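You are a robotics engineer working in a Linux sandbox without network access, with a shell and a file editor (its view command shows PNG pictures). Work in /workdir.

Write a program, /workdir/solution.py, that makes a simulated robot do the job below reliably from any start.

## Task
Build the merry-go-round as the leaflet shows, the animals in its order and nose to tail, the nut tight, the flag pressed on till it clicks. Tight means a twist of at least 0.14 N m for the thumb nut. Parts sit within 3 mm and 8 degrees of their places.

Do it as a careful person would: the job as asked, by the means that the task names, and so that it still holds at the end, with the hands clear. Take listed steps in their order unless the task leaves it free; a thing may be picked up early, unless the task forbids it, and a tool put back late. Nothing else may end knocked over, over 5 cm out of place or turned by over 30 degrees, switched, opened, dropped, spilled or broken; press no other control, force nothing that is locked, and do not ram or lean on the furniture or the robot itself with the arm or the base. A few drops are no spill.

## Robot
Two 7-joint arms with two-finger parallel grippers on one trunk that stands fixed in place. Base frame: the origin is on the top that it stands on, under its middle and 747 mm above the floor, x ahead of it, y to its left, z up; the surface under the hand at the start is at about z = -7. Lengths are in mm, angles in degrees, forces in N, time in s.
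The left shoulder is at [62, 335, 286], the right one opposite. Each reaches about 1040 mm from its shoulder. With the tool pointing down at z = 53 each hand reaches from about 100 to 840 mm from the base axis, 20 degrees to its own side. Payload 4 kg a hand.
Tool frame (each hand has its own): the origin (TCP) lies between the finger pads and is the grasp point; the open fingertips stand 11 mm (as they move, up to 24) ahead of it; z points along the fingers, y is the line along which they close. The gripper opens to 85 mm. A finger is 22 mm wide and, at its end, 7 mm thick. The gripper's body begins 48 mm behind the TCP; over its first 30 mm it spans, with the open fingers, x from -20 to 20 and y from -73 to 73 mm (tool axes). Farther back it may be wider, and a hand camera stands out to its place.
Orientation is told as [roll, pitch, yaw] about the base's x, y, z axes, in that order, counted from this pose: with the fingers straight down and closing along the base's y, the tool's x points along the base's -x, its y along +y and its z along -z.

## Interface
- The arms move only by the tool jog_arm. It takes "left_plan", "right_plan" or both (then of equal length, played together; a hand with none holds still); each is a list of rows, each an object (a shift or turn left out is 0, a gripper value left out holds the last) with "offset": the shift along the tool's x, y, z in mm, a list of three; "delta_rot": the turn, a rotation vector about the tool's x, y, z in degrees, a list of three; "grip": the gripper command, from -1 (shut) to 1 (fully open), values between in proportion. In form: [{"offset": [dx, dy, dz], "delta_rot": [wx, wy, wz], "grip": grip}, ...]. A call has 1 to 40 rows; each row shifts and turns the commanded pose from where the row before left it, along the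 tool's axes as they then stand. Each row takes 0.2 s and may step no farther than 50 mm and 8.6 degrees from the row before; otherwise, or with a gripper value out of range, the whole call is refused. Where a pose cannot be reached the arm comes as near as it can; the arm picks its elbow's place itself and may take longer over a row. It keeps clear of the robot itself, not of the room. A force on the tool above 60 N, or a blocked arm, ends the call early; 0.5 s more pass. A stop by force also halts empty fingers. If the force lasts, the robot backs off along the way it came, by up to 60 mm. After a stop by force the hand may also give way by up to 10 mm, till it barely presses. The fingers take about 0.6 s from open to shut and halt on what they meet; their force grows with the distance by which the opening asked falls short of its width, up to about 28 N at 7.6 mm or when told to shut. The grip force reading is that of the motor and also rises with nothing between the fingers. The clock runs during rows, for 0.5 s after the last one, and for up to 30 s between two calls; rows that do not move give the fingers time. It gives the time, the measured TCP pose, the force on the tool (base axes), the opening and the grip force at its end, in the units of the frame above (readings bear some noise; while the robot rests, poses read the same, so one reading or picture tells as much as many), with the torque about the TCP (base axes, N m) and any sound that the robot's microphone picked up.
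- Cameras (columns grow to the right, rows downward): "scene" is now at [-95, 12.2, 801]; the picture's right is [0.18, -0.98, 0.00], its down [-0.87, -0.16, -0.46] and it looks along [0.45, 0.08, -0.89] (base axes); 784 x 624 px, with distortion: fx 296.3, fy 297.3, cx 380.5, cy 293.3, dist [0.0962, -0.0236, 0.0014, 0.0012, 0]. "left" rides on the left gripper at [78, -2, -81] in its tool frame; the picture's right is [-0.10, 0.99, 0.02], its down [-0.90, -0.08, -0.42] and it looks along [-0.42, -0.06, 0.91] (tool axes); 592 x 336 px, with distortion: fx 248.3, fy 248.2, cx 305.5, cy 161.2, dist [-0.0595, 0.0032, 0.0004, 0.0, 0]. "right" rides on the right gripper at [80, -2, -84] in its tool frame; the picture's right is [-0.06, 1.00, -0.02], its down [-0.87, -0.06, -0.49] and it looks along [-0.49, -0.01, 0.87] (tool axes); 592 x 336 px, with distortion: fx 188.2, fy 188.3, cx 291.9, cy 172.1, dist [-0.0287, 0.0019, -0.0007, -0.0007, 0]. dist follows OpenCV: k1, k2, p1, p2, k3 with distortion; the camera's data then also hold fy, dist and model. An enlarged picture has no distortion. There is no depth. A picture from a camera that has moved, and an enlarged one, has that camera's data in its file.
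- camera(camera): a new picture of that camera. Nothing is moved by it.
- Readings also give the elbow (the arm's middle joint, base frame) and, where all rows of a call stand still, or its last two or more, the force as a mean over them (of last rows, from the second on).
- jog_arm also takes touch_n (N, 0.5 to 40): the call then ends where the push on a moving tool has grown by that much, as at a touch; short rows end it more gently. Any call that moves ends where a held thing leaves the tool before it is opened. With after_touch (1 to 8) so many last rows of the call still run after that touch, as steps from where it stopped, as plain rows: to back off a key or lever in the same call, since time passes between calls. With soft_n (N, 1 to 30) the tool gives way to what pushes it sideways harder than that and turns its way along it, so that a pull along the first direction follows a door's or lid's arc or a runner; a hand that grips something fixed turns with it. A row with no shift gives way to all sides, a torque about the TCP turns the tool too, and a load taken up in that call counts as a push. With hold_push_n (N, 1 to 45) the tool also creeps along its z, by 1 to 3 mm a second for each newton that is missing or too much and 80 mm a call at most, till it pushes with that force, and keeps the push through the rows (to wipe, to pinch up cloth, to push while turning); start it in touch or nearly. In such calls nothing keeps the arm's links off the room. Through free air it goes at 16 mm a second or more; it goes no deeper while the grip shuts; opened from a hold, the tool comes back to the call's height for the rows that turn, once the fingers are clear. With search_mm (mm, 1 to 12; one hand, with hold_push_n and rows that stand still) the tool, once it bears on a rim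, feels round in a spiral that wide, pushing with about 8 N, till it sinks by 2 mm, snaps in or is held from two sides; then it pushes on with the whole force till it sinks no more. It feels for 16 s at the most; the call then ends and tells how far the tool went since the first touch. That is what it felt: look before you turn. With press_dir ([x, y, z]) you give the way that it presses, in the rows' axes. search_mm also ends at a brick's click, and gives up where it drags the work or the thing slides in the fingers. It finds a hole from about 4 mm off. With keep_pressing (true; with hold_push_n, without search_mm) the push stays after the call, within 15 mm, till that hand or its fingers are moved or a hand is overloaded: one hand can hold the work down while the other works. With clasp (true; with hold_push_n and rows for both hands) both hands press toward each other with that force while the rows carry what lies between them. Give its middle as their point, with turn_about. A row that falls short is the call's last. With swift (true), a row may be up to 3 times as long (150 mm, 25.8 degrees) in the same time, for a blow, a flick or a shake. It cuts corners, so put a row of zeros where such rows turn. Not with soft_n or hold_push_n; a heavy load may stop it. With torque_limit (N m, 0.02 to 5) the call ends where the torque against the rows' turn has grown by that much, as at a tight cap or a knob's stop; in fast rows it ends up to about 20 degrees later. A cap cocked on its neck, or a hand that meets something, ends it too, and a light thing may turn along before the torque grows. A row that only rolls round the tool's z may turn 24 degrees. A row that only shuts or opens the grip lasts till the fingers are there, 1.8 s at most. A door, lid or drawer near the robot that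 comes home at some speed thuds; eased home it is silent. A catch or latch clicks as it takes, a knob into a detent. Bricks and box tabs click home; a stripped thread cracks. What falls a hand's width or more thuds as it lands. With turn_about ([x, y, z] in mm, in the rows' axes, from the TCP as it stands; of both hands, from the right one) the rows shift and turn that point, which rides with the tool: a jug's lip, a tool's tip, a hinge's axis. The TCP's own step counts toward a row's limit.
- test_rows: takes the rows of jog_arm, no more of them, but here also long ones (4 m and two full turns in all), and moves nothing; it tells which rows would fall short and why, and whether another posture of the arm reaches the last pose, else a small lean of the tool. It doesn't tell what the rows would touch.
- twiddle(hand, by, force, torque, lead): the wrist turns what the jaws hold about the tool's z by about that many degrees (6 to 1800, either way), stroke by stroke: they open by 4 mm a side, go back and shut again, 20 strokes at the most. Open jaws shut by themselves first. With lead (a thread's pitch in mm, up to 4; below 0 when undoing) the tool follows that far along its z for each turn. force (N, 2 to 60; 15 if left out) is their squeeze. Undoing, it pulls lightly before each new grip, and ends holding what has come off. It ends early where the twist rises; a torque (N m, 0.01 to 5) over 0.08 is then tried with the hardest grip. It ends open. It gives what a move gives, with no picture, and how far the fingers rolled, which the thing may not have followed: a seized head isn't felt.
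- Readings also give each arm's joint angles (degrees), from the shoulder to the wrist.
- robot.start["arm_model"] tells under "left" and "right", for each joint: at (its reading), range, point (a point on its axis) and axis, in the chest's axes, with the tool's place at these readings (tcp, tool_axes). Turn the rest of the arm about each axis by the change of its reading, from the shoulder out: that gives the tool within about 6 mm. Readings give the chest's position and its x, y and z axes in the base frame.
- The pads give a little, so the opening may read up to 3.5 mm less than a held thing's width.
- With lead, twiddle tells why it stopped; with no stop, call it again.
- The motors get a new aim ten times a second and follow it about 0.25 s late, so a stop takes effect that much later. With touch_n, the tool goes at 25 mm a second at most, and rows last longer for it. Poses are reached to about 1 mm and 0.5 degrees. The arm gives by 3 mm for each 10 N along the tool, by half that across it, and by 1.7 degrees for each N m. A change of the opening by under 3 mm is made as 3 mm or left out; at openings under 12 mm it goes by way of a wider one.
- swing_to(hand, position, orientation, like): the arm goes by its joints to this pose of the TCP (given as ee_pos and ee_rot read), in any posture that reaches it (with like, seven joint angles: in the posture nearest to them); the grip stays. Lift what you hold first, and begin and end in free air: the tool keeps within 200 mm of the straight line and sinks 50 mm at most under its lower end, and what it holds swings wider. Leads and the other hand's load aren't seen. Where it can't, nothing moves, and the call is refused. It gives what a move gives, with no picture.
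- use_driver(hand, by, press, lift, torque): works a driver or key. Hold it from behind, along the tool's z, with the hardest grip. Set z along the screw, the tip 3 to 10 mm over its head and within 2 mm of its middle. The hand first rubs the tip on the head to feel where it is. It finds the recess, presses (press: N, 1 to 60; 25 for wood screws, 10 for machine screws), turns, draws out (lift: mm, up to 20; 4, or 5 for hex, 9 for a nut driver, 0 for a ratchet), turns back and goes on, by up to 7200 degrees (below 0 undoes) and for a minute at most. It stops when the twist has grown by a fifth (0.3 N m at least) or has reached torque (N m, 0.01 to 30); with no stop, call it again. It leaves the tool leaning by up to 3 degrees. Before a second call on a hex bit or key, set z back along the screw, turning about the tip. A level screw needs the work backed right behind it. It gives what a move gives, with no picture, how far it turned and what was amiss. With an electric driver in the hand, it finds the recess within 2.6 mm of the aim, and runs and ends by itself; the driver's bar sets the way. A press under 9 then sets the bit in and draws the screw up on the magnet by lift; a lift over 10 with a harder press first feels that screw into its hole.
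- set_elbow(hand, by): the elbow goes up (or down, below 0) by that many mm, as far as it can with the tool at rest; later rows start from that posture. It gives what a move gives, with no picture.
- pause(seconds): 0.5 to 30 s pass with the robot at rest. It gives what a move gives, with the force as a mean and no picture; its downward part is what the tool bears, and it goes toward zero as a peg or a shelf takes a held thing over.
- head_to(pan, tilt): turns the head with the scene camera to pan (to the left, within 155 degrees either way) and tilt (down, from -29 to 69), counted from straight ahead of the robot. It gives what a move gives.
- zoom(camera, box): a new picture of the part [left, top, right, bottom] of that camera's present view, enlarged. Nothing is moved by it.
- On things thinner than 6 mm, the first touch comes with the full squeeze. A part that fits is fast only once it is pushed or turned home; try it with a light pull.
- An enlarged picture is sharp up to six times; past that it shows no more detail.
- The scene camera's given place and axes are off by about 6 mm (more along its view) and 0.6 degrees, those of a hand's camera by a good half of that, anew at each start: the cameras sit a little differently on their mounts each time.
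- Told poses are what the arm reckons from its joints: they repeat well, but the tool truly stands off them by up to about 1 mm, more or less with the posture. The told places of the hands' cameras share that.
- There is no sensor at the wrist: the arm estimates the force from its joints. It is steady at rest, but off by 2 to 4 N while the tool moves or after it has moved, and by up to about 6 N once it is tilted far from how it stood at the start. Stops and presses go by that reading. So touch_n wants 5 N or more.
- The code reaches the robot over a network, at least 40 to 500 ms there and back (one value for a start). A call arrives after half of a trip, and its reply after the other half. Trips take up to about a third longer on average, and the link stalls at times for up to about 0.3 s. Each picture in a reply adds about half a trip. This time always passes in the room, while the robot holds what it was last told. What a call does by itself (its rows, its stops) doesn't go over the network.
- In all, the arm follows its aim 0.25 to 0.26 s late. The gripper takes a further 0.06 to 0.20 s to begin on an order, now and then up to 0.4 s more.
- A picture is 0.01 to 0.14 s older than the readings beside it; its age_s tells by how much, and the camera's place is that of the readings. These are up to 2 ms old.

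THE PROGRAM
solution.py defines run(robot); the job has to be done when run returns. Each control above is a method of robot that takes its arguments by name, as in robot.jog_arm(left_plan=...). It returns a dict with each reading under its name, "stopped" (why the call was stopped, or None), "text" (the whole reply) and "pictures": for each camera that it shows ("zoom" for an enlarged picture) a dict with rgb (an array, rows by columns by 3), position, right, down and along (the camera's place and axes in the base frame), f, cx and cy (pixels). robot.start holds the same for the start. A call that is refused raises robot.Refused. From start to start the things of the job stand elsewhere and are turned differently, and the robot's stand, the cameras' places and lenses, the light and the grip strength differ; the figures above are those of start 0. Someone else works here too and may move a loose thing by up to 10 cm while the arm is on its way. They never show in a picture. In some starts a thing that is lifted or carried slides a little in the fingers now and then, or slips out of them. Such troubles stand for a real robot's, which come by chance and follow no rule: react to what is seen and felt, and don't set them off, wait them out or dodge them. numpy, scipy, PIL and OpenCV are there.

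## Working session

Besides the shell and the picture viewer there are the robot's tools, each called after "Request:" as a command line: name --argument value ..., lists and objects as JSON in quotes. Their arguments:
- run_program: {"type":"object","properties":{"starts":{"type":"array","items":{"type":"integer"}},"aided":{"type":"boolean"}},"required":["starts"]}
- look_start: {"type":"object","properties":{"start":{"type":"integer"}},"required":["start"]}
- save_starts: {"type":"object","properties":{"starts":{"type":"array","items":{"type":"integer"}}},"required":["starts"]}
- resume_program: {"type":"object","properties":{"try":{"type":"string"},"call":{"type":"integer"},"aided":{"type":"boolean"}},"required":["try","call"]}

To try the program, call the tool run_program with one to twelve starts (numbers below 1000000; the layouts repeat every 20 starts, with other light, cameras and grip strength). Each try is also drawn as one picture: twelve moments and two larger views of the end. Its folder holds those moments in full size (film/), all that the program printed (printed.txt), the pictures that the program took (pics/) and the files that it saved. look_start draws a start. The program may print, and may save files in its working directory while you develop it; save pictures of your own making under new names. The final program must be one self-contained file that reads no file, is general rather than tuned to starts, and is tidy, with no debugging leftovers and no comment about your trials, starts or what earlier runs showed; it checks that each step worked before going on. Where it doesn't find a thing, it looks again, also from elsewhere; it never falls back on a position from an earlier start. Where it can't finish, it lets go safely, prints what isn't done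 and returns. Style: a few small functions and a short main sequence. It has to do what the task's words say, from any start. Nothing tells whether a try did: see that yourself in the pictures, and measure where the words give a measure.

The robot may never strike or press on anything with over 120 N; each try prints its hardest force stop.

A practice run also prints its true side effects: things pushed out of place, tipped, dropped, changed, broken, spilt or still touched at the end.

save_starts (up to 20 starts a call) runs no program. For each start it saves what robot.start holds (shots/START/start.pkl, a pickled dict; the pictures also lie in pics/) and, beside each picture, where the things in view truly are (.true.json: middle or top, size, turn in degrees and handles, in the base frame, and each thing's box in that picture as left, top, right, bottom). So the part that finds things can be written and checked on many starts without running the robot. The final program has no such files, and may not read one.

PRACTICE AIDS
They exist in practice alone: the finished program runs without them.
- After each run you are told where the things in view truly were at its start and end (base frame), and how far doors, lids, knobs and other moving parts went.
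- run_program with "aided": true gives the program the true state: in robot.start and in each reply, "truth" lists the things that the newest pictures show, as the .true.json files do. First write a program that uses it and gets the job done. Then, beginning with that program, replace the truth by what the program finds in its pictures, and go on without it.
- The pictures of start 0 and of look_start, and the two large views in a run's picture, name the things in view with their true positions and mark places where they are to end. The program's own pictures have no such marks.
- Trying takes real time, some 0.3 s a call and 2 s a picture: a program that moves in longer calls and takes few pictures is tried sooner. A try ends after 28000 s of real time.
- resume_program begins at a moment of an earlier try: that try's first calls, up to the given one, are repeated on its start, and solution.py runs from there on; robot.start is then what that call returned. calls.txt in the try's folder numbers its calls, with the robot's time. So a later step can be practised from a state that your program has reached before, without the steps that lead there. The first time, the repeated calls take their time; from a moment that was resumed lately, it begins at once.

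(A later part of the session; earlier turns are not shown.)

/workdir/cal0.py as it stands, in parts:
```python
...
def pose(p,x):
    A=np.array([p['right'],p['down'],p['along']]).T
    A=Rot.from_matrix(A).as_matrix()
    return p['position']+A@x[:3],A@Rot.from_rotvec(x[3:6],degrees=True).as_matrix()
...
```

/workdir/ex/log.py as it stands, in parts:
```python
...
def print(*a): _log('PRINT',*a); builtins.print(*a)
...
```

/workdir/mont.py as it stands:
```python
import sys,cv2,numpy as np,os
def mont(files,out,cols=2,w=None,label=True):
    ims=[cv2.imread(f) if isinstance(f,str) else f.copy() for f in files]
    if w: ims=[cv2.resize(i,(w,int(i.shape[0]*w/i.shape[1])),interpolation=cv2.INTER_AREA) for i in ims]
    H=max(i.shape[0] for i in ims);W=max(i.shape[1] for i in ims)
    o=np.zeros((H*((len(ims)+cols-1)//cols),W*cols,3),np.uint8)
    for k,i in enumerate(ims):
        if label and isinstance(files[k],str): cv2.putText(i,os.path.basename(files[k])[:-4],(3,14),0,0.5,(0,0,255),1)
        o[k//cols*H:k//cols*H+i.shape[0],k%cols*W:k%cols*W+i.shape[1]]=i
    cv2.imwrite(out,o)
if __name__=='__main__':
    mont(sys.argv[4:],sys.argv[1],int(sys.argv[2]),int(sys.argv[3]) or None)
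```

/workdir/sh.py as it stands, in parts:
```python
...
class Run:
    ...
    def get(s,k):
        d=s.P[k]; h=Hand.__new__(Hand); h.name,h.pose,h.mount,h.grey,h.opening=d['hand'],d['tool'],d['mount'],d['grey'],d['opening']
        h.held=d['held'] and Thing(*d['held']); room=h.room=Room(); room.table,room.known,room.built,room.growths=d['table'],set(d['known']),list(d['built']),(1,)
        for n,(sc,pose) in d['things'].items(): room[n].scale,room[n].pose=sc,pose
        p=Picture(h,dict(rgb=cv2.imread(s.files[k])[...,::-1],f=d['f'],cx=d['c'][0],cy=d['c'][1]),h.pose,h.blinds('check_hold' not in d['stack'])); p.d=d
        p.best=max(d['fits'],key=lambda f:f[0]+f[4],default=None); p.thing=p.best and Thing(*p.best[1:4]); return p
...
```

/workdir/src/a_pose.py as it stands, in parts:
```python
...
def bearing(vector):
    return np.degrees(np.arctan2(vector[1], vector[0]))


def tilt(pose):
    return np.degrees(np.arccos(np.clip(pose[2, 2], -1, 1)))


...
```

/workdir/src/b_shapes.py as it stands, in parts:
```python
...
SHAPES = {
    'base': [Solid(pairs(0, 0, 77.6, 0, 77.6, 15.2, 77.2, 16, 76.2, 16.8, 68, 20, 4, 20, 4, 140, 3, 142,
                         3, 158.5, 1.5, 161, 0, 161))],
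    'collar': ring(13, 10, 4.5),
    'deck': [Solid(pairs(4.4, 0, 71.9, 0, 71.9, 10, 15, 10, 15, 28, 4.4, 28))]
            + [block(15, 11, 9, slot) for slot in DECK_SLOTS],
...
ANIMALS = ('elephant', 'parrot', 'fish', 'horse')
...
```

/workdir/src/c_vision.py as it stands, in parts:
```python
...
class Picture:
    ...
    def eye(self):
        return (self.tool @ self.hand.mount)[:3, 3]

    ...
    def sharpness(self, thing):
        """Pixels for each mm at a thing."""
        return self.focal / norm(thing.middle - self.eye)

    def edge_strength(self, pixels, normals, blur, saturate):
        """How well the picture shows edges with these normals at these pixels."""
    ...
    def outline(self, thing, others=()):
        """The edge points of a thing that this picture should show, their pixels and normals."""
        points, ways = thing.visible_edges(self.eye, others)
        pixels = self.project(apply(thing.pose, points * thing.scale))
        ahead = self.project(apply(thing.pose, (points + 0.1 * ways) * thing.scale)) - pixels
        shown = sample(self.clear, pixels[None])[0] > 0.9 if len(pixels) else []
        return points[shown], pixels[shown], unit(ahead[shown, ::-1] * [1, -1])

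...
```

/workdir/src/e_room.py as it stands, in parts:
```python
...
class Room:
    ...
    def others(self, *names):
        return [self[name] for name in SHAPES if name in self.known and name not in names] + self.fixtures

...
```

```bash
cd /workdir && cat src/h_build.py src/m_main.py; cat ex/log.py; cat mk.sh lg.sh sh.py ed.py
```

```text
# ---------------------------------------------------------------- handling the parts

def animal_holds(x, z, length):
    """By the flanks, or by nose and tail if it lies on its side."""
    return ([(shift(along, 0, 19), 10) for along in (-16, 16)]
            + [(shift(x, 0, z) @ turn('XZ', [side, 90]) @ shift(z=-3.5), length) for side in (-90, 90)])


def lying_hold(x, z, yaw, width):
    return shift(x, 0, z) @ turn('YZ', [-90, yaw]), width


# Where a part can be held: the place of the pads' lowest corners, with z up and y across the jaws, and its width there.
HOLDS = {
    'collar': [(shift(z=1.8), 26), lying_hold(11, 13, 0, 26)],
    'deck': [(shift(z=13) @ turn('z', yaw), 30) for yaw in range(0, 90, 18)],
    'column': [(shift(z=25), 22), lying_hold(9, 36, 0, 22), lying_hold(9, 22, 90, 44)],
    'roof': [(shift(z=22), 30)],
    'nut': [(shift(z=3), 28), lying_hold(12, 16, 0, 28)],
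    'flag': [(shift(z=4), 18), lying_hold(7, 13, 0, 18), lying_hold(3, 23, 90, 46)],
    'horse': animal_holds(0.5, 34, 50), 'elephant': animal_holds(2, 26, 46),
    'parrot': animal_holds(14.5, 43, 18), 'fish': animal_holds(0, 33, 48),
}
LEANS = 0, -12, 12, -22, 22, -29, 29, -36, 36, -43, 43, -50, 50, -56
SHORT_OF_SEAT = {'nut': 8, 'flag': 2}  # how high they rest before they are screwed or pressed home
BACK = shift(z=-35)  # from a grip to where the fingers are clear of the part


def grips(thing):
    """Ways to hold a thing as it lies: cost, tool pose in its frame, width, opening and the poses that it applies to."""
    for hold, width in HOLDS[thing.name]:
        width, poses = width * thing.scale, [pose for pose in thing.alike() if tilt(pose @ hold) < 38]
        for yaw, lean, play in product((0,) if len(poses) == 18 or thing.name == 'deck' else (0, 180), LEANS, (14, 6)):
            off = np.clip(lean / 3, -8, 8)
            tool = tool_at((0, 0, (11 - abs(off)) * np.sin(np.radians(abs(lean)))), yaw, lean) @ shift(-off, 0, -fingertip(width))
            grip = scaled(hold, thing.scale) @ tool
            lever = norm(apply(grip, [0, 0, 15])[:2]) if tilt(hold) < 45 else 0
            yield abs(lean + 15) / 60 + 1.5 * (play < 10) + (lever / 20) ** 2, grip, width, width + play, poses


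def stances(hand, poses, opening):
    """Cost, joint angles and pose for those tool poses that the hand can come to, leave and lift a part from."""
    for pose in poses:
        cost = hand.strain([pose @ BACK, pose, shift(z=max(30, 200 - pose[2, 3])) @ pose])
        if cost < np.inf:
            cost += hand.crowding([pose, pose @ scaled(BACK, 0.4), pose @ BACK], opening)
        if cost < np.inf:  # clutter that has no model stands at the far side of the table
            yield cost + max(0, apply(pose, [40, 0, -120])[0] - 430) / 80, posture(hand.shoulder, pose), pose


def takes(hand, thing):
    """The grips by which the hand can take a thing, easiest first, each with its stances."""
    options = [(cost, grip, width, opening, list(stances(hand, [pose @ grip for pose in poses], opening)))
               for cost, grip, width, opening, poses in grips(thing)]
    return sorted((option for option in options if option[-1]), key=itemgetter(0))


def plan(hand, options, goals):
    """The cost of the easiest take that brings the thing to a goal, and its tool poses, width and opening."""
    best = np.inf, None
    for cost, grip, width, opening, picks in options:
        places = stances(hand, [goal @ grip for goal in goals if cost + 1 < best[0]], opening)
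        for start, end in product(picks, places):
            total = cost + start[0] + end[0] + abs(start[1] - end[1]).max() / 120
            if total < best[0]:
                best = total, (start[2], end[2], width, opening)
    return best


def stopover(hand, thing, options, seats):
    """A plan that puts a thing on the rack, in a slot if it can, so that another grip takes it on from there."""
    room, scale = hand.room, thing.scale

    def free(poses, gap):
        spots = [thing.at(level(room['rack'].pose) @ pose) for pose in poses]
        others = room.others(thing.name, 'rack')
        return [spot.pose for spot in spots if all(other.distance(spot.points, 30).min() > gap for other in others)]

    way = thing.at(max(thing.resting_ways(), key=lambda way: way[2, :3] @ thing.pose[2, :3]))
    tops = free([scaled(shift(x, y, 14), scale) @ turn('z', yaw) @ shift(*-way.middle[:2]) @ way.alike()[0]
                 for x, y, yaw in product((-5, -35), range(90, -91, -45), range(0, 360, 30))], 22)
    slots = free([scaled(slot, scale) @ turn('z', yaw) for slot, yaw in product(RACK_SLOTS, (0, 180))
                  if thing.name in ANIMALS], 5)
    for stops, onward in (slots, seats), (tops, seats + slots):
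        for stop in stops:
            first = plan(hand, options, [stop])[1]
            if first and plan(hand, takes(hand, thing.at(stop)), onward)[1]:
                return first
    raise Trouble(f'the {thing.name} cannot be taken as it lies')


def best_deck_pose(hand, poses):
    """That one of some poses of the deck in which the animals go most easily from the rack to their slots."""
    room = hand.room
    hand = nearer_hand(hand, 'rack')
    jobs = [(takes(hand, room[name]), scaled(slot, room[name].scale)) for name, slot in zip(room.order, DECK_SLOTS)]
    return min(poses, key=lambda pose: sum(min(10, plan(hand, options, [pose @ slot])[0]) for options, slot in jobs))


def nearer_hand(hand, name):
    return hand if (hand.room[name].middle[1] - hand.room.anchor.middle[1] - 60) * hand.side > 0 else hand.partner


def reach(hand, name, pose, opening):
    """Brings the fingers to a thing, after a last look from just in front of it."""
    room, before = hand.room, hand.room[name]
    hand.open(opening)
    hand.travel(pose @ BACK)
    if not glance(hand, before, (1, 1, 0.05, 0.05, 0.05, 0.5)):
        raise Trouble(f'the {name} is no longer where it was')
    pose = room[name].pose @ inv(before.pose) @ pose
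    hand.move(pose @ BACK)
    if hand.feel(pose, 4) and hand.miss(pose) > 4:
        raise Trouble(f'the fingers met something on their way to the {name}')


def pick(hand, name, pose, width, opening):
    reach(hand, name, pose, opening)
    hand.open(0)
    if abs(hand.opening - width) > 5:
        raise Trouble(f'the fingers missed the {name}')
    hand.held = hand.room[name].at(inv(hand.pose) @ hand.room[name].pose)
    hand.room.known.discard(name)


def check_hold(hand):
    """Looks how the held thing sits between the fingers: it may have slid or swung."""
    held, pads = hand.held.at(hand.pose @ hand.held.pose), hand.pose @ shift(z=18)
    picture = hand.portrait(held, of_held=True)
    slid = [held.at(shift(z=z) @ pads @ shift(x) @ turn('y', swing) @ inv(pads) @ held.pose)
            for x, z, swing in product((-3, 0, 3), range(-10, 5, 2), range(-12, 13, 6))]
    slid.sort(key=lambda guess: picture.slide(guess, 0, 2)[0])
    fits = [fit(guess, [picture], (1.5, 0.5, 1.5, 1, 3, 1), 1.5, axes=hand.pose) for guess in [held] + slid[-4:]]
    score, seen = max(fits, key=lambda pair: pair[0] - norm(pair[1].middle - held.middle) / 100)
    if score > SEEN - 0.1:
        hand.held = seen.at(inv(hand.pose) @ seen.pose)


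def check_holder(hand, name, hover):
    """Looks past the held thing at what it is to go onto, from as near to a pose above that as may be."""
    room, planned = hand.room, hand.room[name].pose
    for _ in range(3):
        above = shift(*(room[name].pose - planned)[:2, 3]) @ hover
        aside = [(0, 0, 0)] + list(product((50, 110, 190), range(0, 360, 45), (10, 70)))
        go_to_see(hand, room[name], [((r + z) / 130, shift(*apply(turn('z', yaw), [r, 0, z])) @ above) for r, yaw, z in aside])
        if glance(hand, room[name].at(level(room[name].pose)), (3, 3, 0.5, 0, 0, 2)):
            return
        search(hand, name)
    raise Trouble(f'the {name} cannot be made out')


def lower(hand, depth, leeway):
    """Lowers the held thing, feeling for the hole where it catches; tells whether it came to rest at about a depth."""
    height = hand.pose[2, 3] - depth
    for _ in range(3):
        touched = hand.feel(shift(z=height - 8 - hand.pose[2, 3]) @ hand.pose, 2.5)
        if hand.pose[2, 3] < height + leeway:
            return touched
        hand.jog([{}] * 3, hold_push_n=8, search_mm=4, press_dir=(-hand.pose[2, :3]).tolist())
    return False


def place(hand, holder, goal, rise, opening):
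    """Sets the held thing down at a pose on a holder, straight from a height above it, and lets go."""
    room, name = hand.room, hand.held.name
    goal = inv(level(room[holder].pose)) @ shift(z=rise) @ goal

    def hover():
        return level(room[holder].pose) @ goal @ inv(hand.held.pose)

    for _ in range(3):
        check_holder(hand, holder, hover())
        hand.travel(hover())
        check_hold(hand)
        hand.move(hover(), within=0.2)
        if lower(hand, rise, 4 if rise < 50 else 10):
            room.put(hand.held.at(hand.pose @ hand.held.pose))
            hand.open(opening)
            return hand.move(hand.pose @ BACK, within=2)
        hand.move(shift(z=hover()[2, 3] - hand.pose[2, 3]) @ hand.pose, within=2)
    raise Trouble(f'the {name} does not go home')


def carry(hand, name):
    """Takes a part to its seat or, where no grip serves at both ends, to a stopover."""
    room, thing = hand.room, hand.room[name]
    seat = room.seat(name) @ shift(z=SHORT_OF_SEAT.get(name, 0))
    if name == 'deck':
        seat = best_deck_pose(hand, [seat @ turn('z', yaw) for yaw in range(0, 360, 15)])
    rise = 20 if name in ANIMALS else room.table + ROD_TIP * thing.scale + 15 - seat[2, 3]
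    options, seats = takes(hand, thing), thing.at(seat).alike()
    holder, way = room.anchor.name, plan(hand, options, seats)[1]
    if way is None:
        holder, way, rise = 'rack', stopover(hand, thing, options, seats), 20
    start, end, width, opening = way
    pick(hand, name, start, width, opening)
    place(hand, holder, end @ inv(start) @ thing.pose, rise, opening)


def is_seated(hand, name, above=0):
    """Looks whether a part sits where it belongs, or at most so much higher."""
    room = hand.room
    locate(hand, name)
    if norm((room[name].middle - room.seat(name)[:3, 3])[:2]) < 120:
        glance(hand, room.anchor, (3, 3, 0.5, 0, 0, 2))
    errors = [to_vector(inv(room.seat(name)) @ pose) for pose in room[name].alike()]
    return any(norm(e[:2]) < 3 and -3 < e[2] < above + 3 and norm(e[3:6 if name in ANIMALS else 5]) < 8 for e in errors)


def let_go(hand):
    """Puts a held thing back where it was taken and draws the hand away."""
    if hand.held:
        origin = hand.room[hand.held.name].pose @ inv(hand.held.pose)
        hand.travel(shift(z=20) @ origin, 0.3)
        lower(hand, 20, 4)
    if hand.opening > 3:
        hand.open(min(85, hand.opening + 8))
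    hand.move(hand.pose @ BACK, within=2)


# ---------------------------------------------------------------- the job

TORQUE = 0.2  # N m, safely over the 0.14 that count as tight


def prepare(left, right):
    """Parks the hands, calibrates their cameras, reads the leaflet and finds the parts."""
    for hand in left, right:
        hand.move(shift(z=370 - hand.pose[2, 3]) @ hand.pose, 40, 2)
    for hand in left, right:
        hand.swing(hand.parking)
        hand.picture()
    search(right, 'leaflet')
    right.travel(lookouts(right, False)[2])
    search(right, 'base')
    calibrate(right, 0.05)
    right.room.order = read_leaflet(right)
    calibrate(left, 0.0005)
    left.travel(left.parking)
    search(right, 'deck', 'roof', 'rack', 'column', *ANIMALS, 'collar', 'nut', 'flag')


def mount(hand, name):
    """Carries a part towards its seat unless it is seen to be there; tells whether it was."""
    room = hand.room
    if not is_seated(hand, name, SHORT_OF_SEAT.get(name, 0)):
        return carry(hand, name)
    room.built.append(name)
    if name == 'deck':
        room.put(room[name].at(best_deck_pose(hand, room[name].alike())))
    return True


def reach_from_above(hand, name, point, opening):
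    options = list(stances(hand, [tool_at(point, yaw, 0) @ shift(z=-fingertip(opening)) for yaw in range(0, 360, 20)], opening))
    if not options:
        raise Trouble(f'the {name} is out of reach')
    reach(hand, name, min(options, key=itemgetter(0))[2], opening)


def tighten(hand, name):
    """Screws the nut down; tells whether it took the twist and is seen to sit on the roof."""
    nut = hand.room[name]
    reach_from_above(hand, name, nut.middle - [0, 0, 2], nut.size[0] + 14)
    tight = any('rose to the torque' in hand.call(hand.robot.twiddle, hand=hand.name, by=720, torque=TORQUE, lead=1.5)['text']
                for _ in range(5))
    hand.move(hand.pose @ BACK, within=2)
    return is_seated(hand, name) and tight


def press(hand, name):
    """Presses on the flag's pole, harder and harder; tells whether it clicked and is seen to sit on the rod."""
    flag = hand.room[name]
    if not hand.clicked:
        reach_from_above(hand, name, apply(flag.pose, [0, 0, flag.size[2] + 3]), 0)
        hand.feel(hand.pose @ shift(z=8), 1)
        for force in range(12, 46, 4):
            if not hand.clicked:
                hand.jog([{}] * 6, hold_push_n=force)
        hand.move(hand.pose @ BACK, within=2)
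    return is_seated(hand, name) and hand.clicked


def attempt(hand, step, name):
    """Goes at a step until it is seen to have worked."""
    for _ in range(8):
        hand = nearer_hand(hand, name)
        try:
            if step(hand, name):
                return
        except Trouble as trouble:
            print(f'Trying again: {trouble}.')
            let_go(hand)
    raise Trouble(f'gave up on the {name}')


def run(robot):
    room = Room()
    left, right = Hand(robot, room, 'left'), Hand(robot, room, 'right')
    left.partner, right.partner = right, left
    prepare(left, right)
    steps = [(mount, name) for name in ('collar', 'deck', *room.order, 'column', 'roof', 'nut')]
    for step, name in steps + [(tighten, 'nut'), (mount, 'flag'), (press, 'flag')]:
        attempt(right, step, name)
    right.travel(right.parking)
    print('The merry-go-round is built.')

# ======== development logging
import pickle,builtins,sys,time,traceback
np.set_printoptions(precision=1,suppress=True,linewidth=200)
_f=open('log.txt','w',buffering=1); _S={'t':0,'depth':0,'T':{},'n':0}; _P=[]
def _log(*a): builtins.print(f"{_S['t']:.0f}"+' '*_S['depth'],*a,file=_f)
def print(*a): _log('PRINT',*a); builtins.print(*a)
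def _yl(P): return int((bearing(P[:,1])+90)%360-180),int(round(np.degrees(np.arctan2(-P[2,0],-P[2,2]))))
def _err(t):
    T=_S['T'].get(t.name); s=f"{t.middle} y{bearing(t.pose[:,0]):.0f} t{tilt(t.pose):.1f}"
    return s+(f" err{t.middle-T['centre']} y{T['yaw']:.0f} t{T['tilt']}" if T else '')
class _Rob:
    def __init__(s,r): s.r=r; s.start=r.start; s.Refused=r.Refused
    def __getattr__(s,n):
        def f(**k):
            _S['n']+=1
            try: r=getattr(s.r,n)(**k)
            except s.Refused as e: _log('REFUSED',n,e); raise
            _S['t']=r.get('time_s',_S['t'])
            if n in('zoom','camera'): _S['T']={t['name'].split()[-1]:t for t in r.get('truth',[])}; return r
            h=k.get('hand') or ('left' if 'left_plan' in k else 'right')
            x=[l for l in r['text'].split('\n') if not l.startswith(('left','right','chest','head','time_s','truth'))]
            x=' '.join(x).replace('the force on the tool changed by as much as was asked','TOUCH').replace("; the commanded pose now lies on the row's line, as far along as the tool got",'')
            if r['stopped'] or n!='jog_arm' or len(k)>1 or 'heard' in x or 'reach' in x: _log(f"#{_S['n']}",n,[a for a in k if a not in('hand','left_plan','right_plan')],np.array(r[h+'_ee_pos']),'F',np.array(r[h+'_contact_force']),'w',r[h+'_gripper_width'],x[:260])
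            return r
        return f
def _wrap(name,after=None,owner=None):
    f=getattr(owner,name) if owner else globals()[name]
    def g(*a,**k):
        _S['depth']+=1
        try: r=f(*a,**k)
        except Trouble as e: _S['depth']-=1; _log(name,'TROUBLE',e); raise
        _S['depth']-=1
        if after: _log(name,after(r,*a,**k))
        return r
    setattr(owner,name,g) if owner else globals().__setitem__(name,g)
_pic=Hand.picture
def _picture(h,*a,**k):
    p=_pic(h,*a,**k); p.k=len(_P); st=[f.name for f in traceback.extract_stack() if f.name not in('g','_picture','portrait','<genexpr>')]
    _P.append(dict(k=p.k,t=_S['t'],hand=h.name,tool=h.pose,mount=h.mount,grey=h.grey,opening=h.opening,f=p.focal,c=p.centre,stack=st[-3:],fits=[],table=h.room.table,built=list(h.room.built),
        held=h.held and (h.held.name,h.held.scale,h.held.pose),known=set(h.room.known),things={n:(t.scale,t.pose) for n,t in h.room.things.items()},truth=_S['T'])); return p
Hand.picture=_picture
_fit=fit
def fit(thing,pictures,*a,**k):
    r=_fit(thing,pictures,*a,**k)
    for p in pictures: _P[p.k]['fits'].append((r[0],r[1].name,r[1].scale,r[1].pose,len(pictures)))
    return r
_best=lambda n=1:f"p{len(_P)-1} {max([f[0] for f in _P[-1]['fits'] if f[4]>=n],default=0):.2f}"
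_wrap('spot',lambda r,h,o,n:f"{h.name[0]} {n} {_best()} "+(_err(h.room[n]) if n in h.room.known else 'NO'))
_wrap('look',lambda r,h,n,*e:f"{n} {_yl(h.pose)} {_best()}")
_wrap('locate',lambda r,h,n:f"{n} {_best(2)} {_err(h.room[n])}")
_wrap('glance',lambda r,h,t,*s:f"{t.name} {r} {_best()} d{h.room[t.name].middle-t.middle} y{bearing(h.room[t.name].pose[:,0]):.1f}")
_wrap('calibrate',lambda r,h,s:f"{h.name} s={h.room['base'].scale:.3f} table {h.room.table:.1f} {_err(h.room['base'])}")
_wrap('read_leaflet',lambda r,h:r)
_wrap('pick',lambda r,h,n,*a:f"{n} {_yl(h.pose)} w{h.opening} {h.held.middle}")
_wrap('check_hold',lambda r,h:f"{_best()} {_P[-1]['fits'][0][0]:.2f} d{to_vector(inv(_P[-1]['held'][2])@h.held.pose)} {_err(h.held.at(h.pose@h.held.pose))}")
_wrap('lower',lambda r,h,z,*a:f"{r} {h.pose[2,3]-z:.1f} {_yl(h.pose)}")
_wrap('place',lambda r,h,holder,*a:holder)
_wrap('is_seated',lambda r,h,n,*a:f"{n} {r} {min((to_vector(inv(h.room.seat(n))@p) for p in h.room[n].alike()),key=norm)}")
_wrap('travel',None,Hand)
_run=run
def run(robot):
    t0=time.process_time()
    try: _run(_Rob(robot))
    except Exception: _log(traceback.format_exc()); builtins.print('CRASH',traceback.format_exc()[-300:])
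    finally: _log('END cpu',int(time.process_time()-t0),'pics',len(_P),'calls',_S['n']); pickle.dump(_P,open('log.pkl','wb'))
cd /workdir; cat src/*.py "$@" > solution.py; python -m py_compile solution.py && wc -l solution.py
cat $(ls -d runs/${1:+$(printf %03d $1)}*${2:+_start$2} | tail -1)/log.txt | sed "s/\([^ ]\)  */\1 /g; s/\[ /[/g; s/ \]/]/g; s/jog_arm //; s/'//g; s/hold_push_n, search_mm, press_dir/search/; s/the [a-z]* tool went since the first touch/went/; s/stopped in row [0-9]* ([a-z]* hand)//; s/; the commanded pose is now the measured one//; s/it sank and bears again, or is held from two sides/SANK/; s/\. / /g; s/\.\]/]/g" | grep -v "${X:-look \|set_elbow\|swing_to\|spot }" | cut -c1-260
from dev import *
class Run:
    def __init__(s,a,b):
        s.dir=sorted(glob.glob(f'/workdir/runs/{int(a):03d}_start{b}'))[-1]; s.P=pickle.load(open(s.dir+'/log.pkl','rb'))
        s.files=sorted(glob.glob(s.dir+'/pics/*zoom*.png'),key=lambda f:int(f.split('/')[-1].split('_')[0]))
    def get(s,k):
        d=s.P[k]; h=Hand.__new__(Hand); h.name,h.pose,h.mount,h.grey,h.opening=d['hand'],d['tool'],d['mount'],d['grey'],d['opening']
        h.held=d['held'] and Thing(*d['held']); room=h.room=Room(); room.table,room.known,room.built,room.growths=d['table'],set(d['known']),list(d['built']),(1,)
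        for n,(sc,pose) in d['things'].items(): room[n].scale,room[n].pose=sc,pose
        p=Picture(h,dict(rgb=cv2.imread(s.files[k])[...,::-1],f=d['f'],cx=d['c'][0],cy=d['c'][1]),h.pose,h.blinds('check_hold' not in d['stack'])); p.d=d
        p.best=max(d['fits'],key=lambda f:f[0]+f[4],default=None); p.thing=p.best and Thing(*p.best[1:4]); return p
if __name__=='__main__':
    ims=[]; cols=int(sys.argv[1])
    for a in sys.argv[2:]:
        if ':' in a: r=Run(*a.split(':')); continue
        p=r.get(int(a)); im=draw(p,*([p.thing] if p.best else []),others=p.hand.room.others(p.best[1]) if p.best else [])
        cv2.putText(im,f"{a} {p.d['stack'][-1]} {p.best[1]} {p.best[0]:.2f}" if p.best else a,(3,20),0,.7,(0,0,255),2); ims.append(im)
    mont(ims,'v/a.png',cols,min(592,1260//cols))
def sub(f,*pairs):
    p=[x for x in __import__('glob').glob('/workdir/src/*.py')+__import__('glob').glob('/workdir/ex/*.py') if f in x.split('/')[-1]]; assert len(p)==1,p; p=p[0]; s=open(p).read()
    for a,b in zip(pairs[::2],pairs[1::2]):
        if isinstance(a,tuple):
            i=s.index(a[0]); j=s.index(a[1],i) if a[1] else len(s); s=s[:i]+b+s[j:]
        else:
            assert a in s,a; s=s.replace(a,b)
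    open(p,'w').write(s)
```

```bash
cd /workdir && bash lg.sh 21 4 | sed -n 1,90p; python sh.py 3 21:4 68 69 70 71 72 73
```

```text
83 calibrate right s=1.070 table -0.5 [284.4 4.7 85.7] y-1 t0.0 err[0.4 -0.3 0.7] y-92 t0
92 read_leaflet [horse, elephant, parrot, fish]
146 calibrate left s=1.070 table -1.4 [283.2 5.3 84.7] y-1 t0.0 err[-0.8 0.3 -0.3] y-92 t0
171 locate collar p42 0.82 [218.4 -227.4 5.2] y-5 t0.3 err[0.4 -1.4 1.2] y136 t0
171 is_seated collar False [-64.8 -232.7 -20.1 -0.2 -0.2 -1.8]
180 glance collar True p43 0.97 d[0.4 -0.6 -0] y-4.9
186 #87 [touch_n] [224 -233.3 27.7] F [2.5 0.3 0.1] w 41.6 
188 pick collar (138, 36) w27.6 [7.1 -0.6 22.8]
195 glance base True p44 0.89 d[0.7 -0.8 0.3] y-0.8
195 check_hold p45 0.94 0.94 d[-1 -0.4 -0.2 0.1 0.2 0] [282.3 4.8 190.7] y17 t0.4 err[1.3 -1.2 0.7] y158 t0
209 #97 [touch_n] [293.1 1.1 113.4] F [-0.4 0.7 -0.9] w 27.6 
216 #98 [touch_n] [292.9 0.9 49] F [-2.2 3.6 1.7] w 27.6 : TOUCH
216 lower True -116.9 (160, 36)
219 place base
230 locate collar p48 0.97 [284.7 3.7 26.2] y20 t0.5 err[0.7 -0.3 0.2] y158 t0
230 glance base True p49 0.90 d[0.4 -0 0.4] y-0.8
230 is_seated collar True [0.5 -0.9 0.1 -0.5 -0.1 -1.1]
248 locate deck p51 0.94 [305.4 183.3 22.2] y67 t0.4 err[-0.6 0.3 1.2] y-23 t0
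248 is_seated deck False [21.3 178.8 -24.1 0.2 -0.3 -22.8]
276 glance deck True p52 0.84 d[1.7 -0.1 -0] y66.7
283 #120 [touch_n] [312.1 180.3 46.8] F [3.1 2.6 -1.5] w 46.5 
285 pick deck (156, 35) w31.8 [9.7 -0.6 23.2]
289 glance base True p53 0.82 d[0.1 2.2 -0.5] y-0.7
291 check_hold p54 0.92 0.92 d[-0.4 2.5 -1.1 0.8 0.3 0.2] [281.3 6.1 198] y90 t0.8 err[-0.7 1.1 -1] y0 t0
301 #130 [touch_n] [291.6 6.1 183.5] F [1.1 1.2 0] w 31.8 : TOUCH
312 #131 [search] [290.6 5.5 103] F [1.1 2.4 0] w 31.8 went: [-1.0, -0.7, -80.4]
316 #132 [touch_n] [290.8 5.3 71] F [0.7 1.2 -0.9] w 31.8 : TOUCH
316 lower True -83.5 (179, 34)
319 place base
334 locate deck p56 0.88 [284.8 5 46.7] y90 t0.4 err[0.8 -0 0.7] y0 t0
334 glance base True p57 0.76 d[0 -2.3 -0.1] y-0.8
334 is_seated deck True [0.5 0.4 0.9 -0.2 -0.3 0.3]
351 locate horse p59 0.81 [389.9 -270.5 37.5] y-173 t0.4 err[-0.1 -0.5 0.5] y-173 t0
351 is_seated horse False [-103.9 329.4 -27.9 -0.2 -0.4 6.5]
358 glance horse True p60 0.95 d[-0.3 -0.4 0] y-173.5
364 #152 [touch_n] [409 -269.1 61.4] F [-1.5 -0.7 0.8] w 24.5 
366 pick horse (-173, 23) w10.8 [-8.7 -0.4 29.9]
372 glance deck True p61 0.91 d[-0.3 0 -0.5] y90.3
376 check_hold p62 0.95 0.95 d[-0.1 0.2 0.2 -1.2 -1.4 0.2] [284.9 57.8 84.4] y-180 t1.7 err[0.9 -1.2 0.4] y180 t1
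384 #163 [touch_n] [301.4 59.1 88.4] F [0.8 -1.1 1.8] w 10.8 : TOUCH
384 lower True 68.4 (-179, 21)
387 place deck
396 locate horse p64 0.87 [283.7 57.3 65.8] y-180 t0.2 err[0.7 -0.7 0.8] y-180 t0
396 glance deck True p65 0.90 d[-0.4 -0.7 -0.4] y90.6
396 is_seated horse True [-0.6 0.4 1.3 0.2 0.1 -0.5]
411 locate elephant p67 0.85 [401.6 -344.7 35.3] y6 t0.7 err[0.6 -0.7 1.3] y7 t0
411 is_seated elephant False [350.7 164.4 -26.6 -0.6 -0.4 95.6]
418 glance elephant True p68 0.91 d[0.1 0.1 -0] y6.5
424 #181 [touch_n] [417.7 -342.5 61.5] F [0.7 -0.1 0.1] w 25.2 
426 pick elephant (-173, 22) w10.8 [-5.7 0.3 30.6]
432 glance deck True p69 0.89 d[0.2 0.5 0.1] y90.6
442 check_hold p70 0.89 0.84 d[0.2 -0.2 0.1 0.4 -0.3 0.3] [231.1 1.7 84.7] y-89 t0.5 err[0.1 1.7 15.7] y-89 t12
448 #195 [touch_n] [231.6 -15.3 102.4] F [0.7 -0.9 0.8] w 10.8 : TOUCH
465 #196 [search] [231.2 -15.3 99] F [-2.1 -0.3 8.1] w 10.8 went: [-0.5, -0.3, -2.0]
467 #197 [touch_n] [231.2 -15.8 99.4] F [0.1 -1.3 3.6] w 10.8 : TOUCH
484 #198 [search] [231.6 -15.8 98.4] F [0.1 -1.5 11.7] w 10.8 went: [-0.2, 0.3, -1.1]
486 #199 [touch_n] [230.9 -16.3 98] F [0 0.9 0.9] w 10.8 : TOUCH
503 #200 [search] [230.4 -14.5 95.4] F [3.9 -2.1 8.5] w 10.8 went: [-0.4, 1.5, -2.3]
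503 lower False 75.4 (81, 21)
513 glance deck False p71 0.54 d[0 0 0] y90.6
513 glance deck True p74 0.89 d[-0.2 0.2 -0] y66.4
513 travel TROUBLE the right hand has no clear way
513 place TROUBLE the right hand has no clear way
513 PRINT Trying again: the right hand has no clear way.
529 #215 [touch_n] [418.4 -341.4 67.2] F [0.3 0.6 0.2] w 10.8 : TOUCH
545 #216 [search] [418.5 -338.6 56.6] F [0.1 -0.9 0.4] w 10.8 went: [-0.3, 2.8, -10.4] : SANK
546 #217 [touch_n] [418.5 -338.6 56.4] F [-1.3 -0.6 -0.1] w 10.8 : TOUCH
546 lower True 36.4 (-174, 26)
585 locate TROUBLE the elephant cannot be made out
585 is_seated TROUBLE the elephant cannot be made out
585 PRINT Trying again: the elephant cannot be made out.
654 locate TROUBLE the elephant cannot be made out
654 is_seated TROUBLE the elephant cannot be made out
654 PRINT Trying again: the elephant cannot be made out.
731 locate TROUBLE the elephant cannot be made out
731 is_seated TROUBLE the elephant cannot be made out
731 PRINT Trying again: the elephant cannot be made out.
797 locate TROUBLE the elephant cannot be made out
797 is_seated TROUBLE the elephant cannot be made out
797 PRINT Trying again: the elephant cannot be made out.
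877 locate TROUBLE the elephant cannot be made out
877 is_seated TROUBLE the elephant cannot be made out
877 PRINT Trying again: the elephant cannot be made out.
960 locate TROUBLE the elephant cannot be made out
960 is_seated TROUBLE the elephant cannot be made out
960 PRINT Trying again: the elephant cannot be made out.
1038 locate TROUBLE the elephant cannot be made out
1038 is_seated TROUBLE the elephant cannot be made out
1038 PRINT Trying again: the elephant cannot be made out.
1042 Traceback (most recent call last):
```

View /workdir/v/a.png

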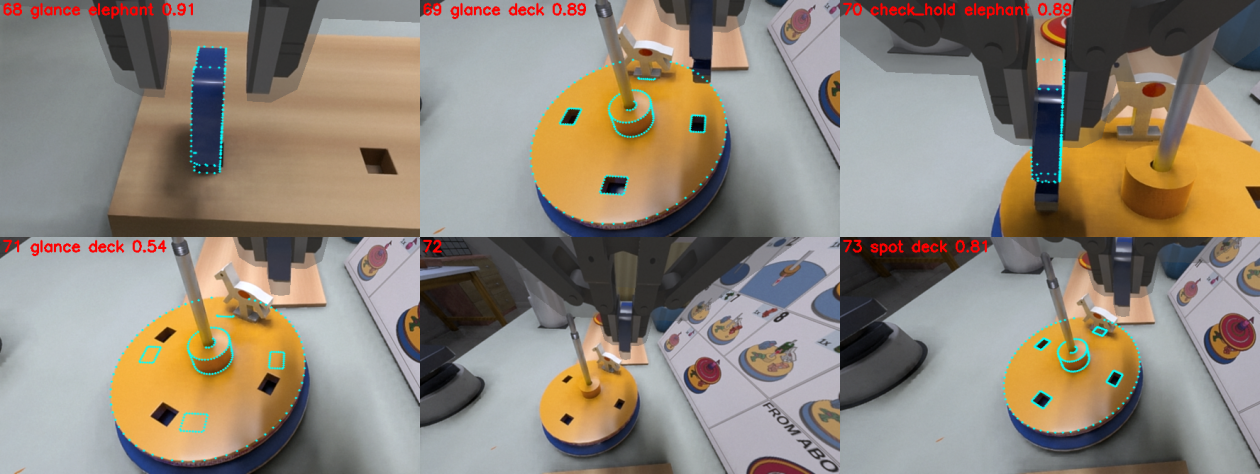

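```bash
cd /workdir && X="set_elbow" bash lg.sh 21 4 | awk '$1>=546 && $1<=660' ; python sh.py 3 21:4 75 76 77 78 79 80 81 82 83
```

```text
546 #217 [touch_n] [418.5 -338.6 56.4] F [-1.3 -0.6 -0.1] w 10.8 : TOUCH
546 lower True 36.4 (-174, 26)
549 spot r elephant p76 0.86 [406.4 -343.7 32.1] y10 t5.2 err[1.4 -3.7 -1.9] y5 t52
554 spot r elephant p81 0.63 NO
554 spot l elephant p86 0.31 NO
566 spot r elephant p88 0.82 [415.4 -338.7 26.9] y-178 t3.8 err[10.4 1.3 -7.1] y5 t52
570 spot r elephant p93 0.69 [536.5 -374 20] y121 t1.7 err[131.5 -34 -14] y5 t52
578 spot r elephant p97 0.64 [415.1 -341.7 28.3] y15 t2.8 err[10.1 -1.7 -5.7] y5 t52
585 look TROUBLE the elephant cannot be made out
585 locate TROUBLE the elephant cannot be made out
585 is_seated TROUBLE the elephant cannot be made out
585 PRINT Trying again: the elephant cannot be made out.
589 spot r elephant p102 0.48 NO
589 spot l elephant p107 0.29 NO
601 spot r elephant p110 0.84 [406.6 -339 28.9] y-178 t3.3 err[1.6 1 -5.1] y5 t52
606 spot r elephant p116 0.74 [544 -383.3 20.2] y125 t2.1 err[139 -43.3 -13.8] y5 t52
614 spot r elephant p119 0.20 NO
614 spot l elephant p124 0.31 NO
624 spot r elephant p128 0.88 [411.2 -338.7 30] y2 t4.4 err[6.2 1.3 -4] y5 t52
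633 spot r elephant p134 0.42 NO
633 spot l elephant p139 0.31 NO
647 spot r elephant p141 0.83 [418.1 -338.2 26.6] y3 t3.7 err[13.1 1.8 -7.4] y5 t52
654 look TROUBLE the elephant cannot be made out
654 locate TROUBLE the elephant cannot be made out
654 is_seated TROUBLE the elephant cannot be made out
654 PRINT Trying again: the elephant cannot be made out.
658 spot r elephant p145 0.40 NO
658 spot l elephant p150 0.29 NO
```

View /workdir/v/a.png

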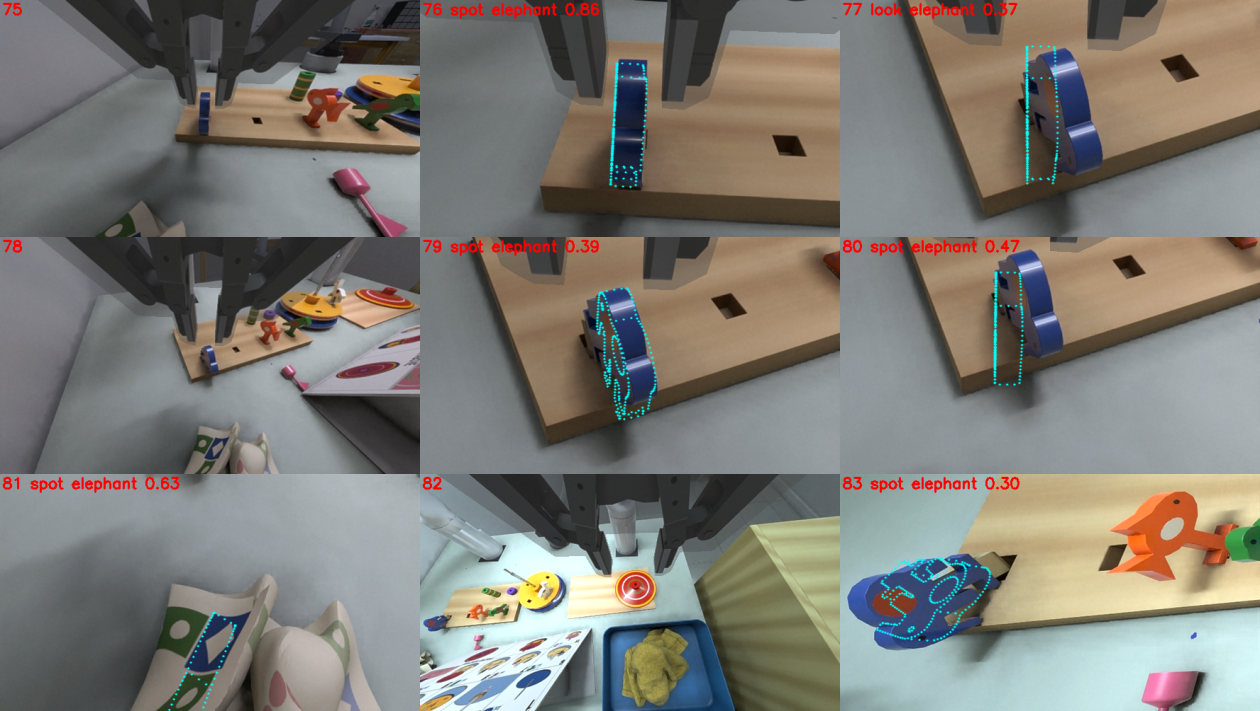

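```bash
cd /workdir && cat dev.py tr.py t12.py; ls runs | tail -22; for d in runs/01[5-9]* runs/02*; do [ -f $d/log.pkl ] && echo $d $(ls $d/pics | wc -l); done
```

```text
import pickle,glob,time,sys
for f in sorted(glob.glob('/workdir/src/*.py')): exec(compile(open(f).read(),f,'exec'))
from mont import mont
np.set_printoptions(precision=2,suppress=True,linewidth=200)
class H: pass
def load(run):
    L=pickle.load(open(run+'/log.pkl','rb')); meta=L[0]; hands={}
    for n in ('left','right'):
        h=hands[n]=H(); h.name=n; h.mount=meta['mount'][n]; h.mount[:3,:3]=Rotation.from_matrix(h.mount[:3,:3]).as_matrix(); h.told=h.mount
        h.grey=np.median([p for p in L[1:] if p['hand']==n and p['tag']=='wide'][-1]['rgb'][:200,150:450].reshape(-1,3),0)
    P=[]
    for p in L[1:]:
        h=hands[p['hand']]; h.pose,h.opening=p['tool'],p['w']; q=Picture(h,p); q.tag=p['tag']; q.raw=p['rgb']; P.append(q)
    return meta['truth'],hands,P
RUNS=sorted(glob.glob('/workdir/runs/01[67]_*'),key=lambda r:int(r.split('start')[1]))
def draw(p,*things,others=(),k=1):
    im=np.uint8(np.clip(p.rgb[...,::-1]*140*(.6+.4*p.clear[...,None])+30*(1-p.clear[...,None]),0,255)); im=cv2.resize(im,None,fx=k,fy=k,interpolation=cv2.INTER_CUBIC)
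    for t in things:
        for u in p.outline(t,others)[1]: cv2.circle(im,tuple(np.int32(((u+.5)*k-.5)*8)),8,(255,255,0),-1,cv2.LINE_AA,3)
    return np.ascontiguousarray(im[::-1,::-1])
def profile(pairs_,reach=1.0):
    """per-circle offsets of lathe vertices"""
    acc={}
    for p,t,*o in pairs_:
        _,pts,pix,n=p.match(t,reach,*o); n=unit(n); pr=lambda q:p.project(apply(t.pose,q*t.scale)); u=pr(pts)
        e=((pix-u)*n).sum(1); jr=((pr(pts+unit(pts*[1,1,0]))-u)*n).sum(1); jz=((pr(pts+[0,0,1])-u)*n).sum(1); k=p.sharpness(t)
        for q,a,b,c in zip(pts,jr,jz,e):
            key=complex(round(np.hypot(*q[:2]),2),round(q[2],2))
            if abs(t.solids[0].outline-key).min()<.02: acc.setdefault(key,[]).append((a/k,b/k,c/k))
    for key,v in sorted(acc.items(),key=lambda kv:(kv[0].imag,kv[0].real)):
        v=np.array(v); x=least_squares(lambda x:np.r_[v[:,:2]@x-v[:,2],x*.3],[0,0],loss='cauchy',f_scale=.2).x
        print(key,len(v),x,'mad',np.median(abs(v[:,:2]@x-v[:,2])).round(2))
import json,pickle,sys,glob
def truth(i):
    T={}
    for c in ('scene','left','right'):
        for t in json.load(open(f'shots/{i}/pics/000_{c}.true.json'))['things']: T[t['name']]=t
    return T
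if __name__=='__main__':
    A={i:truth(i) for i in range(20)}
    names=[]
    for i in A:
        for n in A[i]:
            if n not in names: names.append(n)
    for n in names:
        print(n)
        for i in A:
            if n in A[i]:
                t=A[i][n]; print('  ',i,[int(x) for x in t['centre']],[int(x) for x in t.get('size',[])],t.get('yaw'),t.get('tilt'),t.get('foot_top_z'))
    for i in range(20):
        d=pickle.load(open(f'shots/{i}/start.pkl','rb'))
        print(i,d['left_ee_pos'],d['left_ee_rot'],d['right_ee_pos'],d['right_ee_rot'],d['head pan, tilt'],d['pictures']['scene']['position'],[d['pictures'][c]['f'] for c in ('scene','left','right')])
# offline planner test with true poses
from dev import *
from tr import truth
class Rob:
    Refused=KeyError
    def __init__(s,i): s.start=pickle.load(open(f'shots/{i}/start.pkl','rb'))
    def camera(s,camera): return s.start
def world(i):
    T={k.split()[-1]:v for k,v in truth(i).items()}; room=Room(); rob=Rob(i)
    s=T['rack']['size'][0]/280; b=T['base']; room.measure(Thing('base',s,shift(*b['centre'][:2],b['foot_top_z'][0])))
    for n in SHAPES:
        if n in T and n!='base':
            t=T[n]; R=turn('z',t['yaw']+90*(n in('rack','leaflet')))
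            if n=='flag': R=turn('ZYZ',[t['yaw']-91,t['tilt'],76])
            P=shift(*(t['centre']-apply(R,room[n].box.mean(0)*room[n].scale)))@R
            if n=='leaflet': P=shift(*t['centre'])@R@shift(-95,0,-132.5)
            if n in RINGS: P[2,3]=room.ground(P[:3,3],n) if t['foot_top_z'][0]<room.table+3 else room.table+14*s
            if n=='rack': P[2,3]=room.table
            room.note(room[n].at(P))
    L,R=Hand(rob,room,'left'),Hand(rob,room,'right'); L.partner,R.partner=R,L; L.grey=R.grey=128
    for h in L,R: h.pose=h.parking
    return room,L,R
def yl(P):
    y=bearing(P[:,1])-90; return int((y+180)%360-180),int(round(np.degrees(np.arcsin(-P[2,0]))))
if __name__=='__main__':
  for i in map(int,sys.argv[1:]):
    room,L,R=world(i); room.order=['horse','elephant','parrot','fish']; o=[]; t0=time.time()
    def pick(h,n,pose,grip,w,op):
        h.opening=op; ok=any(h.crowding(w_,op,9.5)<np.inf for w_ in h.ways(pose@BACK)); o.append(f"{n[:4]} {yl(pose)}{'t' if op-w<10 else ''}{'' if ok else ' NOWAY'}"); h.pose=pose; h.opening=w
        h.held=room[n].at(inv(pose)@room[n].pose if n=='flag' else inv(grip)); room.known.discard(n)
    def place(h,holder,goal,rise,op):
        P=goal@inv(h.held.pose); ok=any(h.crowding(w_,h.opening,9.5)<np.inf for w_ in h.ways(shift(z=rise)@P))
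        o[-1]+=f">{yl(P)}{' RACK' if holder=='rack' else ''}{'' if ok else ' NOWAY'}"; room.note(h.held.at(goal)); h.held=None; h.pose=P@BACK; return holder!='rack'
    import dev; dev.pick,dev.place=pick,place
    for n in ['collar','deck',*room.order,'column','roof','nut','flag']:
        if n not in room.known: continue
        for k in range(3):
            try:
                if carry(L if n in('deck','roof') else R,n): break
            except Trouble as e: o.append('!!'+str(e)); room.note(room[n].at(room.seat(n))); break
        if n=='nut': room.note(room[n].at(room.seat(n)))
        room.built.append(n)
    print(i,' | '.join(o).replace(', ',','),int(time.time()-t0),flush=True)
011_start10
013_start10
014_start10
015_start10
016_start2
017_start0
017_start1
017_start11
017_start12
017_start14
017_start15
017_start17
017_start3
017_start4
017_start5
017_start6
017_start9
018_start12
018_start4
019_start4
020_start4
021_start4
runs/015_start10 42
runs/016_start2 92
runs/017_start0 98
runs/017_start1 100
runs/017_start11 96
runs/017_start12 102
runs/017_start14 98
runs/017_start15 98
runs/017_start17 100
runs/017_start3 98
runs/017_start4 100
runs/017_start5 100
runs/017_start6 90
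runs/017_start9 96
runs/018_start12 178
runs/018_start4 70
runs/019_start4 30
runs/020_start4 540
runs/021_start4 794
```

```bash
cd /workdir && cat > t15.py <<'E'
from sh import *
from scipy.linalg import eigvalsh
def scores(p,t,others):
    pts,pix,n=p.outline(t,others)
    if len(pts)<30: return 0,0,0
    steps=np.linspace(-1,1,3)[:,None,None]*max(1,.2*p.sharpness(t))
    s=p.edge_strength(pix+n*steps,n,1,True).max(0); e=eigvalsh(n.T*s@n,n.T@n+np.eye(2)*1)
    return s.mean(),e.mean(),e[0]
rows=[]
for a in sys.argv[1:]:
    r=Run(*a.split(':'))
    for k,d in enumerate(r.P):
        if not d['fits'] or k>200: continue
        p=r.get(k); t=p.thing; T=d['truth'].get(t.name)
        if not T or p.best[0]<.55: continue
        e=norm((t.middle-T['centre'])[:2]); ok=e<(8 if t.name!='leaflet' else 40) and (t.name not in ANIMALS or abs(tilt(t.pose)-T['tilt'])<8 and np.cos(np.radians(bearing(t.pose[:,0])-T['yaw']))>.95)
        rows.append((t.name,ok,k,d['stack'][-1],*scores(p,t,p.hand.room.others(t.name))))
for n in SHAPES:
    for ok in True,False:
        R=sorted([r for r in rows if r[0]==n and r[1]==ok],key=lambda r:r[-1]*(1 if ok else -1))
        if R: print(n,ok,len(R),' | '.join(f"{r[2]}{r[3][:2]} {r[4]:.2f} {r[5]:.2f} {r[6]:.2f}" for r in R[:6]))
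E
python t15.py 20:4 21:4
```

```text
base True 44 57gl 0.76 0.58 0.34 | 67gl 0.84 0.72 0.59 | 53gl 0.82 0.77 0.69 | 59gl 0.79 0.76 0.70 | 54gl 0.84 0.80 0.74 | 62gl 0.82 0.79 0.76
collar True 16 42lo 0.74 0.73 0.61 | 46lo 0.88 0.87 0.80 | 41lo 0.90 0.88 0.82 | 47lo 0.92 0.90 0.87 | 50ch 0.96 0.91 0.87 | 51ch 0.96 0.91 0.87
deck True 20 73sp 0.81 0.80 0.78 | 52gl 0.84 0.82 0.78 | 56lo 0.87 0.86 0.84 | 61gl 0.91 0.89 0.85 | 69gl 0.89 0.88 0.86 | 58gl 0.90 0.89 0.86
column True 2 32sp 0.95 0.94 0.92 | 34sp 0.95 0.94 0.93
roof False 2 32sp 0.99 0.98 0.98 | 30sp 0.99 0.98 0.98
nut True 2 39sp 0.96 0.94 0.93 | 41sp 0.97 0.95 0.95
flag True 2 42sp 0.78 0.78 0.70 | 40sp 0.85 0.83 0.82
horse True 11 60gl 0.95 0.83 0.69 | 37sp 0.85 0.81 0.71 | 39sp 0.84 0.80 0.72 | 59lo 0.80 0.79 0.72 | 63lo 0.86 0.82 0.72 | 58lo 0.82 0.80 0.76
horse False 15 176sp 0.85 0.73 0.61 | 156sp 0.96 0.70 0.47 | 196sp 0.73 0.50 0.17 | 194lo 0.57 0.39 0.12 | 94sp 0.80 0.47 0.11 | 110sp 0.76 0.43 0.06
elephant True 5 70ch 0.89 0.73 0.54 | 66lo 0.83 0.82 0.77 | 68gl 0.91 0.85 0.79 | 35sp 0.89 0.84 0.80 | 67lo 0.87 0.87 0.82
elephant False 22 33sp 0.90 0.77 0.64 | 97sp 0.64 0.68 0.63 | 81sp 0.63 0.61 0.60 | 96sp 0.71 0.64 0.56 | 76sp 0.86 0.70 0.51 | 178sp 0.84 0.66 0.46
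parrot True 2 34sp 0.91 0.89 0.85 | 36sp 0.91 0.89 0.86
fish True 2 37sp 0.89 0.87 0.82 | 35sp 0.89 0.88 0.82
rack True 2 33sp 0.97 0.93 0.88 | 31sp 0.97 0.94 0.90
leaflet True 4 3sp 0.71 0.72 0.57 | 15sp 0.89 0.88 0.88 | 3sp 0.90 0.89 0.88 | 17gl 0.91 0.90 0.90
leaflet False 1 4sp 0.56 0.56 0.52
```

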